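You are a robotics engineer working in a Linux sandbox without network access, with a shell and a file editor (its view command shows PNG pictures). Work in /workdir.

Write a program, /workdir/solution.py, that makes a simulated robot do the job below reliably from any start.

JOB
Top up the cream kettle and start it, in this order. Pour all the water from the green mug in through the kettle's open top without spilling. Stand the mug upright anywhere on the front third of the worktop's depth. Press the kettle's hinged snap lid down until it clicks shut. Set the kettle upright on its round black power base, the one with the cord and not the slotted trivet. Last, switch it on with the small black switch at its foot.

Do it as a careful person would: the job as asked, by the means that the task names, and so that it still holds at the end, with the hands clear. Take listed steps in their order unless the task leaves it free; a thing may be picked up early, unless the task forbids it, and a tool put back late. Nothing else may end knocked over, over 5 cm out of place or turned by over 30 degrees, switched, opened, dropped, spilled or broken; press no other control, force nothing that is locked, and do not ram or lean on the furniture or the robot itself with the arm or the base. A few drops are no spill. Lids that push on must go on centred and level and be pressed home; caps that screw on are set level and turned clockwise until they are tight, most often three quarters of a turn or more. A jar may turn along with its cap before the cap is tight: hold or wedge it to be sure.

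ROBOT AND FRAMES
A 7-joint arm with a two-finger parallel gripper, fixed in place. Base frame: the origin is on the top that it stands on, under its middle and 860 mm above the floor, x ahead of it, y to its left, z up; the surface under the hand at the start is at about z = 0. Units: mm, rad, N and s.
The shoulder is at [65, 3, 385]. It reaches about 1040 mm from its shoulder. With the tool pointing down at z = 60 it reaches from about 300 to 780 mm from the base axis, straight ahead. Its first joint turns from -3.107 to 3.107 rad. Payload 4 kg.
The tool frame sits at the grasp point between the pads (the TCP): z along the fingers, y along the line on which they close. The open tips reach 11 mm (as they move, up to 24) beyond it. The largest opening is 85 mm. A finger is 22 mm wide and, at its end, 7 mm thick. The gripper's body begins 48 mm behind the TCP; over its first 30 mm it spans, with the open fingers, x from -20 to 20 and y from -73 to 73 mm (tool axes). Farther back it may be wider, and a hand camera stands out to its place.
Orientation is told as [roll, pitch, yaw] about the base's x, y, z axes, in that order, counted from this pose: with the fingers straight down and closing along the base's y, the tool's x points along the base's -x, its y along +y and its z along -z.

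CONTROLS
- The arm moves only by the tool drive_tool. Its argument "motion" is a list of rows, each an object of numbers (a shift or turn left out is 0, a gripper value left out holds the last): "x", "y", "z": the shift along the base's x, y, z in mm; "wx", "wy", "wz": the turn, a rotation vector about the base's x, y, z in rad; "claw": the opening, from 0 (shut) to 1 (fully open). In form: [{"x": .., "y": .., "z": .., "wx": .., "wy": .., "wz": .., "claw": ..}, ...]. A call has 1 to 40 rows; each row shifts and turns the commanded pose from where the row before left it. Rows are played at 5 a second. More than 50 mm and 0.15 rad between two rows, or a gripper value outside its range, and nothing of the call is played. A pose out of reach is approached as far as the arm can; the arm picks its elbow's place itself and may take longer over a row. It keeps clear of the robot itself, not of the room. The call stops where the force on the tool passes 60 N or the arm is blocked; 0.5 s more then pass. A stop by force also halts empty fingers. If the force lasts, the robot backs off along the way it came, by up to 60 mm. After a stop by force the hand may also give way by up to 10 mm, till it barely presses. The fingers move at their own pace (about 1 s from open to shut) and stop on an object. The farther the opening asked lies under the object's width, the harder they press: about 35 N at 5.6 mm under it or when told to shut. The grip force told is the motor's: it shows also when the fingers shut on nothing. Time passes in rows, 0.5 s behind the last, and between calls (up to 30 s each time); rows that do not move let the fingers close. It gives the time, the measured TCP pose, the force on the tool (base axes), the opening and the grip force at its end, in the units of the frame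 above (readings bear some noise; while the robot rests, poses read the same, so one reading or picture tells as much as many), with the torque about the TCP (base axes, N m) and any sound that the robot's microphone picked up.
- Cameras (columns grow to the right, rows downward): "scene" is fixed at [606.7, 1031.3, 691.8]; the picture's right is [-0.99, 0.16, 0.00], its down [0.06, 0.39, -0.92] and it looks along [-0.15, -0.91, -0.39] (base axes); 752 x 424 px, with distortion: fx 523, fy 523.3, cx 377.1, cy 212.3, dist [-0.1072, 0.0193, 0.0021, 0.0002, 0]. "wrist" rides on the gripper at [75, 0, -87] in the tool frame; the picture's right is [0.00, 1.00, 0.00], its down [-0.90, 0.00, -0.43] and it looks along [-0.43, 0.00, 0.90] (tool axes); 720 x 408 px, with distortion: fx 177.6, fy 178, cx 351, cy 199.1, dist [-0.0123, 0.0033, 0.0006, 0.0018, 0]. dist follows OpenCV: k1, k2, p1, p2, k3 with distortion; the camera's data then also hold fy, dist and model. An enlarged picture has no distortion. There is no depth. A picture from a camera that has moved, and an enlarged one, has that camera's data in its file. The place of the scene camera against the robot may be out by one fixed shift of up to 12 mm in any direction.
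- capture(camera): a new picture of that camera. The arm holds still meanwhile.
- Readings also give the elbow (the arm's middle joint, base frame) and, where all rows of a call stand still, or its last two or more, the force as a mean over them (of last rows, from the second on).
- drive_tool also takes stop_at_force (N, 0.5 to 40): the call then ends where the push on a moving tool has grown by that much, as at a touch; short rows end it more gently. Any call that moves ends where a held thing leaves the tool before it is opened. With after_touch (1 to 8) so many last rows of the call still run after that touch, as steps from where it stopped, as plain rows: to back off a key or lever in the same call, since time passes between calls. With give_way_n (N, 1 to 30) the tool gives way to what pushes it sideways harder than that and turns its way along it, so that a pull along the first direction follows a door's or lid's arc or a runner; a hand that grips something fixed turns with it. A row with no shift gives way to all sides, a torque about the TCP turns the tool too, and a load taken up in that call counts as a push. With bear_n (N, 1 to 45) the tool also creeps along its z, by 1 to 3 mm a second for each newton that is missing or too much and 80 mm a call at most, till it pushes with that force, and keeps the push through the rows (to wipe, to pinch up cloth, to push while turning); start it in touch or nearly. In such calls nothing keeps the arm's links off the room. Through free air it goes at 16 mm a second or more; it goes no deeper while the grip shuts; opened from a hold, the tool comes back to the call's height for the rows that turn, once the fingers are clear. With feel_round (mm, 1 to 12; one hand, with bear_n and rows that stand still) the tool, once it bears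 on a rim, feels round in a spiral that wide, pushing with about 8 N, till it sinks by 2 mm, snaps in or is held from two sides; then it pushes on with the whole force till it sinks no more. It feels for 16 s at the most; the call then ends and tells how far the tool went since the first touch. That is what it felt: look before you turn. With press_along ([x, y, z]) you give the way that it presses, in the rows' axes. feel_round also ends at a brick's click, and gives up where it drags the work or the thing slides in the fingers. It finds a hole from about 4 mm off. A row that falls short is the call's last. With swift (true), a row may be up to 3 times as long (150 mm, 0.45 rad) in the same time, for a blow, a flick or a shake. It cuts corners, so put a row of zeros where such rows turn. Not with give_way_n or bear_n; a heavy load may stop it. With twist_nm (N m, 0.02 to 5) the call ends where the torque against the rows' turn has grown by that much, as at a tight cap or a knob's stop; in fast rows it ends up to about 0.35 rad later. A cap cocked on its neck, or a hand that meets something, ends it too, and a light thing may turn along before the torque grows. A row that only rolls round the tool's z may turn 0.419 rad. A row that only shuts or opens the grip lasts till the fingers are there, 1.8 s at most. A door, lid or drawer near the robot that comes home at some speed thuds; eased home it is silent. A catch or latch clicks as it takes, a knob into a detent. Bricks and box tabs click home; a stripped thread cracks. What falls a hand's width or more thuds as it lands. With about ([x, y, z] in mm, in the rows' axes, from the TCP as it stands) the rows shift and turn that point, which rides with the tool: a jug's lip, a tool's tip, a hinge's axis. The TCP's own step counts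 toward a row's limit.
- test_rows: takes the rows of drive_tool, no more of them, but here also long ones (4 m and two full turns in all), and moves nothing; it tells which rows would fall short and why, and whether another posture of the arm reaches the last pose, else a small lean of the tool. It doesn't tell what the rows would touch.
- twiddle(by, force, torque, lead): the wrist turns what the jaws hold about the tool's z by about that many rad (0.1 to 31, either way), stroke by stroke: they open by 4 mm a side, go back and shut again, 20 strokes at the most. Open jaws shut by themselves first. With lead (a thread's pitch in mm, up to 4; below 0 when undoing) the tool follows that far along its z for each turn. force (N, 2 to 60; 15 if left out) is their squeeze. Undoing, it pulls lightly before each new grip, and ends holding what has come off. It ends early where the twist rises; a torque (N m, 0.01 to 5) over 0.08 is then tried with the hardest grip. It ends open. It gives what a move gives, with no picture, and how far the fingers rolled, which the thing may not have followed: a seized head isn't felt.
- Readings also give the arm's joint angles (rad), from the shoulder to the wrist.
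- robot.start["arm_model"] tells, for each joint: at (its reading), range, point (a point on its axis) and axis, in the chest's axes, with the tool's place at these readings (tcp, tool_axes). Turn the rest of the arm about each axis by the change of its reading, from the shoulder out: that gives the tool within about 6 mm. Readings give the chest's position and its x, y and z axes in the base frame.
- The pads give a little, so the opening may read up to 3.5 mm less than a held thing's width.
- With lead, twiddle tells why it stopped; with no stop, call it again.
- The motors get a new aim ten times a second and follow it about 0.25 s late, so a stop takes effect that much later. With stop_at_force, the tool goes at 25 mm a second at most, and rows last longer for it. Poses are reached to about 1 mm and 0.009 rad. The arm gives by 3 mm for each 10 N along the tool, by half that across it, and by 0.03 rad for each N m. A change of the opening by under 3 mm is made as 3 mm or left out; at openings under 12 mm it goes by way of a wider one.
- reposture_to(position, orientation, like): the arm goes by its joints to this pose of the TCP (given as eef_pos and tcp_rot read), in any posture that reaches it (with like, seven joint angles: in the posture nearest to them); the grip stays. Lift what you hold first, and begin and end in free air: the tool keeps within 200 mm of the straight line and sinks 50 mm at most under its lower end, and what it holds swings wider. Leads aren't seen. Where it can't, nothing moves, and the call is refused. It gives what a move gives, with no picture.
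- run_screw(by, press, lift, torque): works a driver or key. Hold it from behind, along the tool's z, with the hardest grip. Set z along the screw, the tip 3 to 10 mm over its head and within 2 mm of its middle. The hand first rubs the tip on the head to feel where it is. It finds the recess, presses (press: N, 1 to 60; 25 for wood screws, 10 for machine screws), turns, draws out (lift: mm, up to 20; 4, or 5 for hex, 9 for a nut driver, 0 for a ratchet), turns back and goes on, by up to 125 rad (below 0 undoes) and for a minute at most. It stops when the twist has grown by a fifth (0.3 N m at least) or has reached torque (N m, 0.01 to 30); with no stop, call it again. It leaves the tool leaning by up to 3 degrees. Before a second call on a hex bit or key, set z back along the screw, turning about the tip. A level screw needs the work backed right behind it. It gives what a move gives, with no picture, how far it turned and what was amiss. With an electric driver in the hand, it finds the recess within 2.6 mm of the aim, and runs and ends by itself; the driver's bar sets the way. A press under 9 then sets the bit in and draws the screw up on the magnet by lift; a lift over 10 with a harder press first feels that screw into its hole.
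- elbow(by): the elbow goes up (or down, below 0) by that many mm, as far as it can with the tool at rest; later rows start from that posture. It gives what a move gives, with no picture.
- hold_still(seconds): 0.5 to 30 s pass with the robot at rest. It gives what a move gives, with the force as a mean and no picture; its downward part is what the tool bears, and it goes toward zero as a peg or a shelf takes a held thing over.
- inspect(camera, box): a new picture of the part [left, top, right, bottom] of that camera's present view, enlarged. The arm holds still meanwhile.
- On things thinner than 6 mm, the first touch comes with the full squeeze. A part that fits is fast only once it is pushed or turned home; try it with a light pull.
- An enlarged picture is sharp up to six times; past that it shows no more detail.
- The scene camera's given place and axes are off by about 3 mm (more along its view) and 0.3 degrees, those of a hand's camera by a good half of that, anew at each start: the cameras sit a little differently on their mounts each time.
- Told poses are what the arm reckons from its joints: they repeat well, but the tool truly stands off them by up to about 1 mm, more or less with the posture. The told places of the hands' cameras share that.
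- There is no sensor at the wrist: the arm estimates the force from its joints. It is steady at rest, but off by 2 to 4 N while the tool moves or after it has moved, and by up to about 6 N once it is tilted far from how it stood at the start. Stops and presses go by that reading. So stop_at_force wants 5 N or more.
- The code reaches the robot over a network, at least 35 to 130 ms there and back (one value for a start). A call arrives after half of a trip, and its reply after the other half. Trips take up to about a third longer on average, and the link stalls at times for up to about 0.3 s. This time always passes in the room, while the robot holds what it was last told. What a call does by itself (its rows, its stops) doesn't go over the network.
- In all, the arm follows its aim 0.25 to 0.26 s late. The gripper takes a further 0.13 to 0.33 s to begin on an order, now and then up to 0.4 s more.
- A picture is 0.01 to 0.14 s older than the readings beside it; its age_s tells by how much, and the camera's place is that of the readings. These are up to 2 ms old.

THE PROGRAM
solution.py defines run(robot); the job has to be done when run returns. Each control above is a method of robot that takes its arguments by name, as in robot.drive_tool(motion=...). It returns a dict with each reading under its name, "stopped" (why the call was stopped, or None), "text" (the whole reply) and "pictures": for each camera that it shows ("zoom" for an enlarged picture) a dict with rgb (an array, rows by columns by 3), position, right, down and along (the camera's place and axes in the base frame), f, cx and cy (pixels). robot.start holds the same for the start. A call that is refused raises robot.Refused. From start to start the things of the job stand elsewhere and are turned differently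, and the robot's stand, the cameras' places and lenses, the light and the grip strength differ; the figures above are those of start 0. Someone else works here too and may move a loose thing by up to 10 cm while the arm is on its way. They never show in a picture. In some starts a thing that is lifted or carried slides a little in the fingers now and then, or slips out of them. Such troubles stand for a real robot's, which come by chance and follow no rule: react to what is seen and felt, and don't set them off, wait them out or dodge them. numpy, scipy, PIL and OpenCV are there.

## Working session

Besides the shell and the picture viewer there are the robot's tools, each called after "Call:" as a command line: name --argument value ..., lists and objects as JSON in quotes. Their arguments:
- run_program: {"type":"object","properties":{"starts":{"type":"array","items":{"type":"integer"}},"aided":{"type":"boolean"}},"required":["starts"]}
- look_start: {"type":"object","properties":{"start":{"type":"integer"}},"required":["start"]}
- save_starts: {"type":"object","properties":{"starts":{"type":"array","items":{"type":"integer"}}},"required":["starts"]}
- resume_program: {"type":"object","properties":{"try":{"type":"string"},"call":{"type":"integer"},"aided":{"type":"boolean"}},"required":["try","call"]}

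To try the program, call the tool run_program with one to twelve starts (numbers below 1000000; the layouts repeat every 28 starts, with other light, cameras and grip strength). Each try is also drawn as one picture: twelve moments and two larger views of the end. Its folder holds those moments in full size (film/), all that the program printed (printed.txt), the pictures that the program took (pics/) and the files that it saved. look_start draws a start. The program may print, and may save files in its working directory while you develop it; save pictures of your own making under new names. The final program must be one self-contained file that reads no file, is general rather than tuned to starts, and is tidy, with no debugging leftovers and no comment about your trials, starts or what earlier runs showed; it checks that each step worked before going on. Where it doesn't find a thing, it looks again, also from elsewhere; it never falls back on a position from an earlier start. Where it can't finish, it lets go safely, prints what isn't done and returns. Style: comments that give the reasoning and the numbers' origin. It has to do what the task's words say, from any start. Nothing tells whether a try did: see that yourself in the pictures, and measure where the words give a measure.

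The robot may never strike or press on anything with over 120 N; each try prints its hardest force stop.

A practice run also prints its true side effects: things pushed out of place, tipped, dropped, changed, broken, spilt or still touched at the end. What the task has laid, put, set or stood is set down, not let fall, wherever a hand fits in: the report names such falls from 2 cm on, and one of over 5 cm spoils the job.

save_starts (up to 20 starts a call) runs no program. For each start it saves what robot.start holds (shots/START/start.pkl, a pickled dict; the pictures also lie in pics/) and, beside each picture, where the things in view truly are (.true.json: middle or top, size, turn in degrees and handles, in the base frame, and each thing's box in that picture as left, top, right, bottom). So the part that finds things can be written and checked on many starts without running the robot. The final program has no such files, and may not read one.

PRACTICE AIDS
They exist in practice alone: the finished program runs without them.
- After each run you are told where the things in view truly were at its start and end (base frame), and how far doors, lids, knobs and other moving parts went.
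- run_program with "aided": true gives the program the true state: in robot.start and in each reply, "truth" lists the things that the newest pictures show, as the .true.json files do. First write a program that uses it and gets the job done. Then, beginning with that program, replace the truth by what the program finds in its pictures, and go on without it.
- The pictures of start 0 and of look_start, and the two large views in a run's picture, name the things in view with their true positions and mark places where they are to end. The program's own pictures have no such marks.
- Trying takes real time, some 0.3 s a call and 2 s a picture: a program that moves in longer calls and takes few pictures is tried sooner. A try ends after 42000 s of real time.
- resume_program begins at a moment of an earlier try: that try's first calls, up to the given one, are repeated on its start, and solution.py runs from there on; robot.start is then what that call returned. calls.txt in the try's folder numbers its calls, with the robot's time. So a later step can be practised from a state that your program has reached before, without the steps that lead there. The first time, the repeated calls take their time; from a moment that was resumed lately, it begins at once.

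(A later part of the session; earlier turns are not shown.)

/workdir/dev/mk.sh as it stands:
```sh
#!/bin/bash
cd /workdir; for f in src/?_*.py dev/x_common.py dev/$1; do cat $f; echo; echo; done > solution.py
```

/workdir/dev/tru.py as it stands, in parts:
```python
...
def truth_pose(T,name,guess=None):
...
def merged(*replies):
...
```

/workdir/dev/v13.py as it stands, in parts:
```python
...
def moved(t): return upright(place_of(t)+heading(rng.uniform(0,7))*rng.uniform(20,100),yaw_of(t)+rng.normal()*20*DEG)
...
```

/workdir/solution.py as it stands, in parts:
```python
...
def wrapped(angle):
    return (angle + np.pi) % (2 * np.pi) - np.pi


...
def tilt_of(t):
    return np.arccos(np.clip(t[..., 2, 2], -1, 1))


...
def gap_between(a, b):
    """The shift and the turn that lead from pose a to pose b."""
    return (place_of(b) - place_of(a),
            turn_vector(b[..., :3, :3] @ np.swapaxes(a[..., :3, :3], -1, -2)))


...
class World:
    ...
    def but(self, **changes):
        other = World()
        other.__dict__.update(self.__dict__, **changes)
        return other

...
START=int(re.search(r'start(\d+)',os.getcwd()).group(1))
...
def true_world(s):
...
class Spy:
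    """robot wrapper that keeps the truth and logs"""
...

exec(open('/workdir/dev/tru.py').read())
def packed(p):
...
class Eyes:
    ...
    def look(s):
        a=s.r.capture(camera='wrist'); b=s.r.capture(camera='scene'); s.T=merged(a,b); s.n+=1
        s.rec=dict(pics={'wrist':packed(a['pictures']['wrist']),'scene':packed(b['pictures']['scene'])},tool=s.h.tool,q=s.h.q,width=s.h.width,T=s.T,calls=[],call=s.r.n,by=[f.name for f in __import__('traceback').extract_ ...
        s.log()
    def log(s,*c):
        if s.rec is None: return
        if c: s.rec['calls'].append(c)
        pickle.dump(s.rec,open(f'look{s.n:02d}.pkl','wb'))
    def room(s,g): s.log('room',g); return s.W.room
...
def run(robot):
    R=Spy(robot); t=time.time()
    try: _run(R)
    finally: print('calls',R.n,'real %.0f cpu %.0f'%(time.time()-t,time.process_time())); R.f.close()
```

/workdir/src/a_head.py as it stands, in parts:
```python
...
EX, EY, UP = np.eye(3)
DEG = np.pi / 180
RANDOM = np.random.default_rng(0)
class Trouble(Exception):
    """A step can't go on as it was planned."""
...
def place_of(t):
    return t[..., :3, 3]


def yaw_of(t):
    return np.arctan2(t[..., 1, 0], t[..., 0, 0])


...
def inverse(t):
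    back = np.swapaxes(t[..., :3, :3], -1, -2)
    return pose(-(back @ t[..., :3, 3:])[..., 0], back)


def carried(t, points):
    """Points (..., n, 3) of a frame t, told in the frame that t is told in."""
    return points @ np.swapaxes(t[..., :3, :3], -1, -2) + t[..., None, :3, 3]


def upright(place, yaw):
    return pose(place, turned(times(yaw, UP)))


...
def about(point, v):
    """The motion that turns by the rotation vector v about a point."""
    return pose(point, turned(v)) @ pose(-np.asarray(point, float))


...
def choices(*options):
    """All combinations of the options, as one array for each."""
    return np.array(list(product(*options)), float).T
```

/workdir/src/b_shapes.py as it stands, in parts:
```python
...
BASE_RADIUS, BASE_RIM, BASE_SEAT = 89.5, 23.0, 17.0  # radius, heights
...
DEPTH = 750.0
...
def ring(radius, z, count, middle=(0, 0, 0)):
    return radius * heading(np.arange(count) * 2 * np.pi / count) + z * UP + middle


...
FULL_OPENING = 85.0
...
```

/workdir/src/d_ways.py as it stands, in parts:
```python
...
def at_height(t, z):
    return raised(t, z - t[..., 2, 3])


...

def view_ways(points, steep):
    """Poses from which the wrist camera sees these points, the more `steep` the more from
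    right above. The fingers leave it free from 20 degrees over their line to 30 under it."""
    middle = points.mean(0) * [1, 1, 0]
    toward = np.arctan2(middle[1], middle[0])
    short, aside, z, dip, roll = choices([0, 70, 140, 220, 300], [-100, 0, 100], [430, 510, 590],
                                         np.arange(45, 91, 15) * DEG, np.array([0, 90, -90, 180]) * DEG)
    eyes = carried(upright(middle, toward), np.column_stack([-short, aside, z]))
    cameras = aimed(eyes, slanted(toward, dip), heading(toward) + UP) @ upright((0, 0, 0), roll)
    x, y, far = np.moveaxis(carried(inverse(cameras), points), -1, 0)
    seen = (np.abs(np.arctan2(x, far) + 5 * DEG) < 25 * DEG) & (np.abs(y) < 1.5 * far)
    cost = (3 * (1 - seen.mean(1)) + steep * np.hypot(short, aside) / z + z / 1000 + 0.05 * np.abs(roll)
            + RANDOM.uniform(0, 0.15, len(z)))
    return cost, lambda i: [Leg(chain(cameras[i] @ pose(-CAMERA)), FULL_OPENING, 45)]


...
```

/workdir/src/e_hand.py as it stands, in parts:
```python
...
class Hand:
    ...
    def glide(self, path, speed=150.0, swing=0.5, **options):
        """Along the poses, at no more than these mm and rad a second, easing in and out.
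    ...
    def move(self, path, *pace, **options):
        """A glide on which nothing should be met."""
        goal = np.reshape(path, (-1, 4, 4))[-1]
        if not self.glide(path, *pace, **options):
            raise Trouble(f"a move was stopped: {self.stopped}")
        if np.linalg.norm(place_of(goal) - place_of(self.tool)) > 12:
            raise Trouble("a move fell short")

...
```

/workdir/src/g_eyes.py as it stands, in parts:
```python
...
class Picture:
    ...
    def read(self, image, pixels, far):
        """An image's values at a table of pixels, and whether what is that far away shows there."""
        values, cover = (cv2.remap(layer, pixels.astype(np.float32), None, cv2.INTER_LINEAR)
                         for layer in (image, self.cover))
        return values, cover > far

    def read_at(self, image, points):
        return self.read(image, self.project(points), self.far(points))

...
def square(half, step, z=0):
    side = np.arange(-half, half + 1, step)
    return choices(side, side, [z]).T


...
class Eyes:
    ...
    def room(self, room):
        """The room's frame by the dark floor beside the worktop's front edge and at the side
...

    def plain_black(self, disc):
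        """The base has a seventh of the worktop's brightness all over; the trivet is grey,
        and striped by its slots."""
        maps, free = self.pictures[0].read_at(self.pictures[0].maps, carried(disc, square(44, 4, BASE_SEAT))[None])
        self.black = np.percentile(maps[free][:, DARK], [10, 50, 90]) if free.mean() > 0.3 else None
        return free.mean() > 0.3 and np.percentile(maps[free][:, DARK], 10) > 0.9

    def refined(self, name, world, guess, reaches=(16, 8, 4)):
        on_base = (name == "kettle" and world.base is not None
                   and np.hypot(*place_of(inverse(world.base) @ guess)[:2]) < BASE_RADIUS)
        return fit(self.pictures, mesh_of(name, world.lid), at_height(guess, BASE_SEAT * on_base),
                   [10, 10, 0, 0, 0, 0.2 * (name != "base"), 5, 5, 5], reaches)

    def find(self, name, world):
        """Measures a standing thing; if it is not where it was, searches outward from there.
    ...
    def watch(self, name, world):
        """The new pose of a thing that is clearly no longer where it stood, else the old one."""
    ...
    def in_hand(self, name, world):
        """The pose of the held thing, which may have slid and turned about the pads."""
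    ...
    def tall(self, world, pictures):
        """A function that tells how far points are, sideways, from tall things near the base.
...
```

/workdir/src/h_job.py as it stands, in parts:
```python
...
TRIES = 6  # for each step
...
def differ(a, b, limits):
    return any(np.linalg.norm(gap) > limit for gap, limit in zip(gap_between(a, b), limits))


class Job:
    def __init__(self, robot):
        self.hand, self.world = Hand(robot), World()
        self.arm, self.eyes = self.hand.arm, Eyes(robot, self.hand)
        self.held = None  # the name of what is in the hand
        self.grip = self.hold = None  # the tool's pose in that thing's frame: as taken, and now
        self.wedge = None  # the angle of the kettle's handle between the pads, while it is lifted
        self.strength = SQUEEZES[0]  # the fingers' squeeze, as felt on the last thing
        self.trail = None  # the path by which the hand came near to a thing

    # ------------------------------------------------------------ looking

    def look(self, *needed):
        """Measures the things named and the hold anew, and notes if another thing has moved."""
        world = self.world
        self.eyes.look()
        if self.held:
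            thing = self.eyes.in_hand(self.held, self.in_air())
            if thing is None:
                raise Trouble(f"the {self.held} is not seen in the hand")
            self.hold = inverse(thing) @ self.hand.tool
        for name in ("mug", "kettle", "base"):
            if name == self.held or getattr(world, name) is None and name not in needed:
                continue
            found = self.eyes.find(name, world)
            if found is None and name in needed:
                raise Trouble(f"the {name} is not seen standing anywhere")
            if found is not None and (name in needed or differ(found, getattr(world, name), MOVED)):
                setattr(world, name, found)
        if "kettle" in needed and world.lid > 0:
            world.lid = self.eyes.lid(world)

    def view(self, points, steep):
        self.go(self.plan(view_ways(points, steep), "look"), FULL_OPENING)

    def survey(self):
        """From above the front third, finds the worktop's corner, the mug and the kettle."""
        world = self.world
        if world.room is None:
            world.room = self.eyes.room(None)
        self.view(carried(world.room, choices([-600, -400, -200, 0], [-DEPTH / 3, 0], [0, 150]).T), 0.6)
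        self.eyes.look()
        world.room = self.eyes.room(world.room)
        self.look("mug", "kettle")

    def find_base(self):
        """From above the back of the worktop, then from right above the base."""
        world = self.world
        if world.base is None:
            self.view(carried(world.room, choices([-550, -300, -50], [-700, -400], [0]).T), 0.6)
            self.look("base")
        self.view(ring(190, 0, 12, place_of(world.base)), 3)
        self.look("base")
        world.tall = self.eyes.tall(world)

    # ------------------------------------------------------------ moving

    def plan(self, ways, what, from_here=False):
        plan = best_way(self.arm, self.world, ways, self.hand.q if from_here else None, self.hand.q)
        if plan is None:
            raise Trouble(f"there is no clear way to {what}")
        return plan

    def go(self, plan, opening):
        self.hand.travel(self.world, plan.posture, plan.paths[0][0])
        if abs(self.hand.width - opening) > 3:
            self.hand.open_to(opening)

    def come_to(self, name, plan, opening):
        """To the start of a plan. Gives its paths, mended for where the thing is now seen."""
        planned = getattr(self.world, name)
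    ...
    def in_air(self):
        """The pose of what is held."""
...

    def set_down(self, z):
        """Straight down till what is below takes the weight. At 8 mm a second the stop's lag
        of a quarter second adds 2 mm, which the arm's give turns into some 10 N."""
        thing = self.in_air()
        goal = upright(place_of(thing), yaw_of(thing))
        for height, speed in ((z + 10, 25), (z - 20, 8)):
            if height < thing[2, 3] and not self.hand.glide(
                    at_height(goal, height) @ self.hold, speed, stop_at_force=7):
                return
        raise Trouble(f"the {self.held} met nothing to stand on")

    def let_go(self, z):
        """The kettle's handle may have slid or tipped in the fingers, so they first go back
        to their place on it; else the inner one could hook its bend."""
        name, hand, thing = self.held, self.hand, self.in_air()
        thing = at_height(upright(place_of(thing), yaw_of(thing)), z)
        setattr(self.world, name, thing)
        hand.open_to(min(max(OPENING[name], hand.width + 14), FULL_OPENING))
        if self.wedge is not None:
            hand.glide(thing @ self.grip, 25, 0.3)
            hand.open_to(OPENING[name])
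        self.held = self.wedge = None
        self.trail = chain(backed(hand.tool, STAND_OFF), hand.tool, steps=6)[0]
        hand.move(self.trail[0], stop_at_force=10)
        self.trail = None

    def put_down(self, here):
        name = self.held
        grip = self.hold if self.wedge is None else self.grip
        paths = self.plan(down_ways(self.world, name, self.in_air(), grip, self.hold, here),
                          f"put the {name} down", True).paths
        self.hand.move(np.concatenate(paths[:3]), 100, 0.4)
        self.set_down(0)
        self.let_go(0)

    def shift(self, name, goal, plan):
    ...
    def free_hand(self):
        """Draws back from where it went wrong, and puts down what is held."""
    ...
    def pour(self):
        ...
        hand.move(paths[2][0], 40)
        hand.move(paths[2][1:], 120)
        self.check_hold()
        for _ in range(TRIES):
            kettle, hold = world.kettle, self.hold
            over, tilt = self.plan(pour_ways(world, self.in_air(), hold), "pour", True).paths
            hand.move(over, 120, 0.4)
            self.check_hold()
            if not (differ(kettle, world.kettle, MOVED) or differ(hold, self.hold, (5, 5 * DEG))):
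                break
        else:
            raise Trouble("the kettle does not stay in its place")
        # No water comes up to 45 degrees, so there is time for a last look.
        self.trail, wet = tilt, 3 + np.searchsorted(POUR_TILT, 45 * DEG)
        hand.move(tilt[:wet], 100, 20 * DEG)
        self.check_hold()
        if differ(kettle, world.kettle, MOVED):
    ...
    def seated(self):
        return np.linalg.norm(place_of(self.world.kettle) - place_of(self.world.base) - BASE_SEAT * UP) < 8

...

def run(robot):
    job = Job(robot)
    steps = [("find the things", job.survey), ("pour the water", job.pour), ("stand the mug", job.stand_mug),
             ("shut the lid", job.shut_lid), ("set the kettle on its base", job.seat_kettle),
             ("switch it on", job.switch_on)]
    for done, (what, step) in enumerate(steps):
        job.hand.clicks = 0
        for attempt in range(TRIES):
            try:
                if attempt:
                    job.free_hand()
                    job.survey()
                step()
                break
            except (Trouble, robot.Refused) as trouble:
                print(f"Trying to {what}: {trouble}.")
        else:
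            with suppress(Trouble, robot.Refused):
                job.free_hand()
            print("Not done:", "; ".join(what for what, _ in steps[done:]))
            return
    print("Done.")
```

```bash
cd /workdir && cp -r src /tmp/src_before_job && python - <<'EOF'
import re
p='src/h_job.py'; s=open(p).read()
a=s.index("    # ------------------------------------------------------------ looking"); b=s.index("    # ------------------------------------------------------------ moving")
s=s[:a]+'''    # ------------------------------------------------------------ looking

    def look(self, *needed):
        """Measures the hold and the things named anew, and notes if another thing has moved."""
        world, eyes = self.world, self.eyes
        eyes.look()
        if self.held:
            setattr(world, self.held, self.in_air())
            thing = eyes.in_hand(self.held, world)
            if thing is None:
                raise Trouble(f"the {self.held} is not seen in the hand")
            self.hold = inverse(thing) @ self.hand.tool
            setattr(world, self.held, thing)
        for name in ("mug", "kettle", "base"):
            if name in needed:
                found, world.lid = eyes.find(name, world)
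                if found is None:
                    raise Trouble(f"the {name} is not seen standing anywhere")
                setattr(world, name, found)
            elif name != self.held and getattr(world, name) is not None:
                setattr(world, name, eyes.watch(name, world))

    def view(self, points, steep):
        """With each setback, the place to look from is picked more freely."""
        self.go(self.plan(view_ways(points, steep, 0.15 + 0.3 * self.setbacks), "look"), FULL_OPENING)

    def survey(self, *needed):
        """From above the front third, finds the worktop's corner and the things named."""
        world, eyes = self.world, self.eyes
        if world.room is None:
            eyes.look()
            world.room = eyes.room(None)
        if world.room is None:
            # Turning about the upright is safe wherever the hand is.
            self.hand.move(about(place_of(self.hand.tool), 50 * DEG * UP) @ self.hand.tool)
            raise Trouble("the worktop's corner is not seen")
        self.view(carried(world.room, choices([-600, -400, -200, 0], [-DEPTH / 3, 0], [0, 150]).T), 0.6)
        eyes.look()
        closer = eyes.room(world.room)
        world.room = world.room if closer is None else closer
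        self.look(*needed)

    def find_base(self):
        """From above the back of the worktop, then from right above the base."""
        world = self.world
        self.view(carried(world.room, choices([-550, -300, -50], [-700, -400], [0]).T), 0.6)
        self.look("base")
        aslant = self.eyes.pictures[0]
        self.view(ring(190, 0, 12, place_of(world.base)), 3)
        self.look("base")
        world.tall = self.eyes.tall(world, [aslant, self.eyes.pictures[0]])

'''+s[b:]
s=s.replace('''        self.trail = None  # the path by which the hand came near to a thing
''','''        self.trail = None  # the path by which the hand came near to a thing
        self.setbacks = 0  # in the present step
''')
a=s.index("    def set_down(self, z):"); b=s.index("    def let_go(self, z):")
s=s[:a]+'''    def set_down(self, z):
        """Straight down till what is below takes the weight. At 8 mm a second the stop's lag
        of a quarter second adds 2 mm, which the arm's give turns into some 10 N."""
        thing = self.in_air()
        goal = upright(place_of(thing), yaw_of(thing))
        if thing[2, 3] > z + 14:
            self.hand.move(at_height(goal, z + 14) @ self.hold, 25, stop_at_force=9)
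        if self.hand.glide(at_height(goal, z - 20) @ self.hold, 8, stop_at_force=7):
            raise Trouble(f"the {self.held} met nothing to stand on")

'''+s[b:]
s=s.replace('''        self.hand.move(np.concatenate(paths[:3]), 100, 0.4)
        self.set_down(0)''','''        self.hand.move(np.concatenate(paths[:3]), 100, 0.4)
        with suppress(Trouble):
            self.look()
        self.set_down(0)''')
s=s.replace("differ(hold, self.hold, (5, 5 * DEG))","differ(hold, self.hold, (8, 8 * DEG))")
s=s.replace('''        return np.linalg.norm(place_of(self.world.kettle) - place_of(self.world.base) - BASE_SEAT * UP) < 8''',
'''        """Kettle and base are each measured to about 5 mm."""
        return np.hypot(*place_of(inverse(self.world.base) @ self.world.kettle)[:2]) < 12''')
a=s.index("def run(robot):")
s=s[:a]+'''def run(robot):
    job = Job(robot)
    steps = [("pour the water", job.pour, ("mug", "kettle")), ("stand the mug", job.stand_mug, ("mug",)),
             ("shut the lid", job.shut_lid, ("kettle",)),
             ("set the kettle on its base", job.seat_kettle, ("kettle",)),
             ("switch it on", job.switch_on, ("kettle",))]
    for done, (what, step, things) in enumerate(steps):
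        job.hand.clicks = 0
        for job.setbacks in range(TRIES):
            try:
                if job.setbacks or not done:
                    job.free_hand()
                    job.survey(*things)
                step()
                break
            except (Trouble, robot.Refused) as trouble:
                print(f"Trying to {what}: {trouble}.")
        else:
            with suppress(Trouble, robot.Refused):
                job.free_hand()
            print("Not done:", "; ".join(what for what, _, _ in steps[done:]))
            return
    print("Done.")
'''
open(p,'w').write(s)
p='src/d_ways.py'; s=open(p).read()
s=s.replace("def view_ways(points, steep):","def view_ways(points, steep, chance):").replace("+ RANDOM.uniform(0, 0.15, len(z)))","+ RANDOM.uniform(0, chance, len(z)))")
open(p,'w').write(s)
p='src/g_eyes.py'; s=open(p).read()
s=s.replace('0.2 * (name != "base")','0.1 * (name != "base")')
a=s.index("    def plain_black"); b=s.index("    def refined")
s=s[:a]+'''    def plain_black(self, disc):
        """The base has a seventh of the worktop's brightness all over; the trivet is grey,
        and striped by its slots. The wrist's picture is the sharper one."""
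        for picture in self.pictures:
            maps, free = picture.read_at(picture.maps, carried(disc, square(44, 4, BASE_SEAT))[None])
            if free.mean() > 0.3:
                return np.percentile(maps[free][:, DARK], 10) > 0.9
        return False

'''+s[b:]
open(p,'w').write(s)
EOF
grep -n "world.mug\|world.kettle\|w\.kettle\|w\.mug" src/d_ways.py src/h_job.py | head -40
```

```text
src/d_ways.py:119:    middle = carried(world.kettle, times(-shy, EX) + times(KETTLE_HEIGHT + extra, UP))
src/d_ways.py:135:    spots, cost = front_spots(world, world.kettle if name == "mug" else world.mug, 380)
src/d_ways.py:194:    behind, swept, knob = carried(world.kettle, knob + np.array([[42, 0, -4], [-50, 0, -4], [0, 0, 0]]))
src/d_ways.py:210:    paddle = world.kettle @ switch_frame()
src/d_ways.py:294:    thing, other = (world.mug, world.kettle) if name == "mug" else (world.kettle, world.mug)
src/h_job.py:242:        plan = self.make_ready("mug", lambda w: pour_ways(w, w.mug), 1.9)
src/h_job.py:249:            kettle, hold = world.kettle, self.hold
src/h_job.py:253:            if not (differ(kettle, world.kettle, MOVED) or differ(hold, self.hold, (8, 8 * DEG))):
src/h_job.py:261:        if differ(kettle, world.kettle, MOVED):
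src/h_job.py:275:        if abs(place_of(inverse(self.world.room) @ self.world.mug)[1] + DEPTH / 6) > DEPTH / 6 - MUG_RADIUS:
src/h_job.py:303:        if world.base is None or np.linalg.norm(place_of(world.kettle) - place_of(world.base)) > 150:
src/h_job.py:310:        plan = self.make_ready("kettle", lambda w: kettle_ways(w, yaw_costs, w.kettle, WRENCH_GRIPS, holds), 1.4)
src/h_job.py:315:        hand.move(np.array([raised(hand.tool, 12), raised(world.kettle, 16) @ self.hold]), 20, 0.3)
src/h_job.py:333:        return np.hypot(*place_of(inverse(self.world.base) @ self.world.kettle)[:2]) < 12
```

```bash
cd /workdir && python - <<'EOF'
p='src/h_job.py'; s=open(p).read()
a=s.index("        world, eyes = self.world, self.eyes\n        eyes.look()\n        if self.held:"); b=s.index("    def view(self")
s=s[:a]+'''        world, eyes, lifted = self.world, self.eyes, {}
        eyes.look()
        if self.held:
            thing = eyes.in_hand(self.held, world.but(**{self.held: self.in_air()}))
            if thing is None:
                raise Trouble(f"the {self.held} is not seen in the hand")
            self.hold, lifted = inverse(thing) @ self.hand.tool, {self.held: thing}
        for name in ("mug", "kettle", "base"):
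            if name in needed:
                found, world.lid = eyes.find(name, world)
                if found is None:
                    raise Trouble(f"the {name} is not seen standing anywhere")
                setattr(world, name, found)
            elif name != self.held and getattr(world, name) is not None:
                setattr(world, name, eyes.watch(name, world.but(**lifted)))

'''+s[b:]
s=s.replace('''            with suppress(Trouble, robot.Refused):
                job.free_hand()
            print("Not done:"''','''            with suppress(Trouble, robot.Refused):
                job.free_hand()
            with suppress(Trouble, robot.Refused):
                if job.held:  # no free place was in reach, so right where it is
                    job.set_down(0)
                    job.let_go(0)
            print("Not done:"''')
open(p,'w').write(s)
EOF
cat > dev/log.py <<'EOF'
exec(open('/workdir/dev/tru.py').read())
def packed(p):
    p=dict(p); p['rgb']=cv2.imencode('.png',np.ascontiguousarray(p['rgb']))[1]; return p
class Tap:
    def __init__(s,r): s.r=r; s.got={}
    def capture(s,camera): s.got[camera]=s.r.capture(camera=camera); return s.got[camera]
_Eyes=Eyes
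class Eyes(_Eyes):
    def __init__(s,robot,hand): s.spy=robot; super().__init__(Tap(robot),hand); s.n=0; s.W=true_world(START); s.T={}
    def say(s,*a): print('   ',*a,file=s.spy.f,flush=True)
    def look(s):
        super().look(); g=s.robot.got; s.T=merged(g['wrist'],g['scene']); s.n+=1; h=s.hand
        s.rec=dict(pics={c:packed(g[c]['pictures'][c]) for c in g},tool=h.tool,q=h.q,width=h.width,T=s.T,calls=[],call=s.spy.n,by=[f.name for f in __import__('traceback').extract_stack()[-5:-1]],state=dict(whites=list(s.whites),mounts=list(s.mounts),shift=s.shift))
        s.log(); s.say('LOOK',s.n,'call',s.spy.n,'>'.join(s.rec['by'][-3:]))
    def log(s,*c):
        if c: s.rec['calls'].append(c)
        pickle.dump(s.rec,open(f'look{s.n:02d}.pkl','wb'))
    def told(s,kind,name,w,p,t0,*x):
        g=getattr(w,name); t=truth_pose(s.T,name,g if kind=='in_hand' else None); m=s.match
        s.log(kind if kind!='watch' else 'find',name,g,w.lid,p,{k:v for k,v in w.__dict__.items() if k!='tall'},t)
        f=lambda a,b:'-' if a is None or b is None else '%s %s'%(gap_between(a,b)[0].round().astype(int),(gap_between(a,b)[1]/DEG).round().astype(int))
        if kind!='watch' or p is not g or m.quality<.1 and m.lengths.sum()>100 or t is not None and np.linalg.norm(place_of(t)-place_of(p))>8:
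            s.say(kind,name,'at',None if p is None else place_of(p).round().astype(int),'chg',f(g,p),'ERR',f(t,p),'q %.2f'%m.quality,None if m.lengths is None else m.lengths.round().astype(int),'%.1fs'%(time.process_time()-t0),*x)
    def room(s,g):
        r=super().room(g); s.log('room',g,r); s.say('room',None if r is None else np.r_[place_of(inverse(s.W.room)@r)[:2],wrapped(yaw_of(r)-yaw_of(s.W.room))/DEG].round(1)); return r
    def find(s,name,w):
        t=time.process_time(); p,lid=super().find(name,w); s.told('find',name,w,p,t,'lid %.0f'%(lid/DEG)); return p,lid
    def watch(s,name,w):
        t=time.process_time(); p=super().watch(name,w); s.told('watch',name,w,p,t); return p
    def in_hand(s,name,w):
        t=time.process_time(); p=super().in_hand(name,w); s.told('in_hand',name,w,p,t,'tilt',None if p is None else round(tilt_of(p)/DEG)); return p
_plan=best_way
def best_way(arm,world,ways,*a,**k):
    t=time.process_time(); p=_plan(arm,world,ways,*a,**k); print('    plan',sys._getframe(1).f_code.co_name,sys._getframe(2).f_code.co_name,p and '%.2f'%p.cost,'%.1fs'%(time.process_time()-t),file=SPY.f); return p
_Trouble=Trouble
class Trouble(_Trouble):
    def __init__(s,m): super().__init__(m); print('    TROUBLE',m,file=SPY.f,flush=True)
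_run=run
def run(robot):
    global SPY
    SPY=Spy(robot); t=time.time()
    try: _run(SPY)
    finally: print('calls',SPY.n,'real %.0f cpu %.0f'%(time.time()-t,time.process_time())); SPY.f.close()
EOF
dev/mk.sh log.py; python -c "import ast;ast.parse(open('solution.py').read())"
```

```text
(no output)
```

Call:
run_program --starts '[28]' --aided true

```text
start 28: the program ran to its end; ended at 294 s after 151 calls; force stops 0; side effects: none; picture: runs/020_start28/film.png
truly, at the start (base frame, mm): mug middle [357.0, 17.0, 48.0], turned 138.0 degrees; kettle middle [621.0, -1.0, 98.0], turned 155.0 degrees; worktop top [114.0, -32.0, 0.0], turned -180.0 degrees; kettle lid middle [601.0, 8.0, 256.0], turned to 81.9 degrees (shut 0.0, open 82.0); kettle base top [767.0, -496.0, 17.0], turned -180.0 degrees; kettle switch middle [640.0, 97.0, 22.0], turned to -0.0 degrees (shut 0.0, open 14.0)
truly, at the end (base frame, mm): mug middle [264.0, -39.0, 48.0], turned -81.0 degrees; kettle middle [741.0, -509.0, 114.0], turned -158.0 degrees; worktop top [114.0, -32.0, 0.0], turned -180.0 degrees; kettle lid middle [767.0, -499.0, 215.0], turned to -0.0 degrees (shut 0.0, open 82.0); kettle switch middle [684.0, -429.0, 29.0], turned to 14.0 degrees (shut 0.0, open 14.0); aubergine middle [570.0, -350.0, 62.0], turned -168.0 degrees; kettle base middle [767.0, -496.0, 12.0], turned 160.0 degrees; aubergine middle [549.0, -235.0, 63.0], turned 172.0 degrees; kettle base plug middle [600.0, -631.0, 160.0], turned -180.0 degrees; wooden board middle [520.0, -290.0, 11.0], turned -177.0 degrees; kettle base cord middle [625.0, -604.0, 38.0]; trivet middle [470.0, -525.0, 9.0], turned -180.0 degrees; onion middle [395.0, -350.0, 61.0],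 turned -180.0 degrees; garlic bulb middle [390.0, -240.0, 48.0], turned -180.0 degrees; top wide drawer middle [662.0, -96.0, -128.0], slid to 0.0 (shut 0.0, open 380.0)
truly, parts that move: kettle lid turns from 0 (shut) to 82 (open) degrees: 81.9 at the start, -0 to 81.9 on the way, -0 at the end; kettle switch turns from 0 (shut) to 14 (open) degrees: -0 at the start, -0 to 14 on the way, 14 at the end; kitchen scale tare button slides from 0 (shut) to 2 (open) mm: -0 at the start, -0 to -0 on the way, -0 at the end; top wide drawer slides from 0 (shut) to 380 (open) mm: 0 at the start, 0 to 0 on the way, 0 at the end
Done.
calls 151 real 596 cpu 40
```

```bash
cd /workdir && grep -E "^    " runs/020_start28/spy.txt | cut -c1-190
```

```text
    LOOK 1 call 2 run>run>survey
    room [-3.8 -3.7 -0.4]
    plan plan view 0.92 0.1s
    LOOK 2 call 7 run>run>survey
    room [ 5.  -2.2 -0.3]
    LOOK 3 call 9 run>survey>look
    find mug at [371   3   0] chg - ERR [ 0 -1  0] [0 0 0] q 0.33 [667 264] 2.0s lid 82
    find kettle at [650 -15   0] chg - ERR [ 0 -1  0] [0 0 0] q 0.42 [991 836] 2.9s lid 82
    plan make_ready pour 2.11 7.2s
    plan make_ready pour 0.63 0.1s
    plan make_ready pour 1.71 5.1s
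    LOOK 4 call 13 shift>come_to>look
    find mug at [370   5   0] chg [-1  2  0] [0 0 0] ERR [-1  1  0] [0 0 0] q 0.38 [1480  264] 0.1s lid 82
    LOOK 5 call 19 shift>check_hold>look
    in_hand mug at [370   3  25] chg [ 1 -3  0] [-2  0  0] ERR [ 0 -2  1] [-2  0  0] q 0.34 [1930  199] 0.1s tilt 2
    LOOK 6 call 26 make_ready>shift>look
    find mug at [352 -19   0] chg [-2 -1  0] [ 0  0 -2] ERR [-1 -1  0] [0 0 0] q 0.36 [1464  201] 0.1s lid 82
    plan plan make_ready 1.95 8.0s
    LOOK 7 call 37 pour>come_to>look
    find mug at [352 -19   0] chg [0 0 0] [ 0  0 -1] ERR [-1 -1  0] [ 0  0 -1] q 0.34 [1416  201] 0.1s lid 82
    LOOK 8 call 44 pour>check_hold>look
    in_hand mug at [351 -18 336] chg [-1  1  0] [0 0 1] ERR [-2  0  1] [ 0  1 -1] q 0.35 [2115  170] 0.1s tilt 1
    plan plan pour 1.45 0.2s
    LOOK 9 call 47 pour>check_hold>look
    in_hand mug at [650 -45 334] chg [ 0 -1  0] [0 0 1] ERR [-1 -1  1] [0 0 1] q 0.35 [2095  193] 0.1s tilt 0
    LOOK 10 call 50 pour>check_hold>look
    in_hand mug at [649 -97 345] chg [-1 -1  0] [-1  1  0] ERR [-2 -2  3] [-2  1  0] q 0.32 [2115  227] 0.1s tilt 46
    LOOK 11 call 54 run>pour>look
    in_hand mug at [650 -92 390] chg [ 1 -2 -3] [ 3 -1  1] ERR [-1  0  1] [ 0 -1  0] q 0.36 [2095   28] 0.1s tilt 113
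    LOOK 12 call 57 run>stand_mug>look
    in_hand mug at [651 -43 335] chg [1 0 1] [0 0 0] ERR [-1  0  0] [0 0 0] q 0.41 [2110  192] 0.1s tilt 1
    plan plan put_down 0.20 0.1s
    LOOK 13 call 60 stand_mug>put_down>look
    in_hand mug at [261 -22  24] chg [0 0 0] [0 0 0] ERR [ 0 -2  0] [0 0 0] q 0.38 [2110  141] 0.1s tilt 0
    LOOK 14 call 66 run>stand_mug>look
    find mug at [261 -22   0] chg [0 0 0] [0 0 0] ERR [ 0 -1  0] [0 0 0] q 0.38 [1426  197] 0.1s lid 82
    plan plan shut_lid 0.07 0.1s
    LOOK 15 call 71 shut_lid>come_to>look
    find kettle at [648 -14   0] chg [-2  1  0] [ 0  0 -1] ERR [-2  0  0] [ 0  0 -1] q 0.47 [696 834] 0.1s lid 82
    LOOK 16 call 76 run>shut_lid>look
    find kettle at [648 -14   0] chg [1 0 0] [0 0 0] ERR [-1  0  0] [ 0  0 -1] q 0.48 [730 777] 0.2s lid 3
    plan plan shut_lid 0.03 0.1s
    LOOK 17 call 79 shut_lid>come_to>look
    find kettle at [648 -13   0] chg [0 1 0] [0 0 0] ERR [-1  1  0] [ 0  0 -1] q 0.48 [651 779] 0.1s lid 3
    plan plan view 1.11 0.0s
    LOOK 18 call 91 seat_kettle>find_base>look
    find base at [ 772 -499    0] chg - ERR [ 5 -3  0] [0 0 0] q 0.56 [212  73] 0.4s lid 0
    plan plan view 1.73 0.0s
    LOOK 19 call 98 seat_kettle>find_base>look
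    find base at [ 770 -500    0] chg [-2  0  0] [0 0 0] ERR [ 3 -4  0] [0 0 0] q 0.47 [338  72] 0.0s lid 0
    plan make_ready seat_kettle None 0.1s
    plan make_ready seat_kettle 0.07 0.1s
    plan make_ready seat_kettle 2.02 0.2s
    plan make_ready seat_kettle 0.07 0.1s
    plan make_ready seat_kettle 1.84 0.2s
    plan make_ready seat_kettle 0.08 0.1s
    plan make_ready seat_kettle 1.29 0.2s
    LOOK 20 call 103 shift>come_to>look
    find kettle at [650 -15   0] chg [ 1 -2  0] [0 0 0] ERR [ 0 -1  0] [0 0 0] q 0.45 [622 785] 0.1s lid 0
    LOOK 21 call 112 make_ready>shift>look
    find kettle at [593 -26   0] chg [-2  1  0] [0 0 0] ERR [ 1 -1  0] [0 0 0] q 0.45 [632 769] 0.1s lid 0
    plan plan make_ready 1.36 0.2s
    LOOK 22 call 118 seat_kettle>come_to>look
    find kettle at [592 -26   0] chg [-1  0  0] [0 0 1] ERR [ 0 -1  0] [0 0 1] q 0.35 [2335  336] 0.1s lid 0
    LOOK 23 call 125 seat_kettle>check_hold>look
    in_hand kettle at [581 -18 134] chg [ 5 -1  1] [-6 -1  5] ERR [ 1 -3  1] [-1 -1  0] q 0.20 [2975  433] 1.9s tilt 8
    plan plan seat_kettle 1.74 0.0s
    LOOK 24 call 128 seat_kettle>check_hold>look
    in_hand kettle at [ 771 -513  145] chg [  2 -12  -2] [-2  0 -3] ERR [ 1 -4  0] [-1  0  0] q 0.19 [3080  491] 2.0s tilt 3
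    LOOK 25 call 131 seat_kettle>check_hold>look
    in_hand kettle at [ 767 -497   63] chg [-1  0  0] [0 0 0] ERR [ 2 -3  0] [-1  0  0] q 0.20 [3080  494] 1.9s tilt 1
    LOOK 26 call 140 run>seat_kettle>look
    find kettle at [ 771 -497   17] chg [0 2 0] [0 0 3] ERR [1 0 1] [0 0 1] q 0.36 [2352  542] 0.1s lid 0
    plan plan switch_on 0.39 0.0s
    LOOK 27 call 146 switch_on>come_to>look
    find kettle at [ 770 -497   17] chg [-1  0  0] [ 0  0 -1] ERR [0 0 1] [0 0 1] q 0.34 [2820  402] 0.1s lid 0
```

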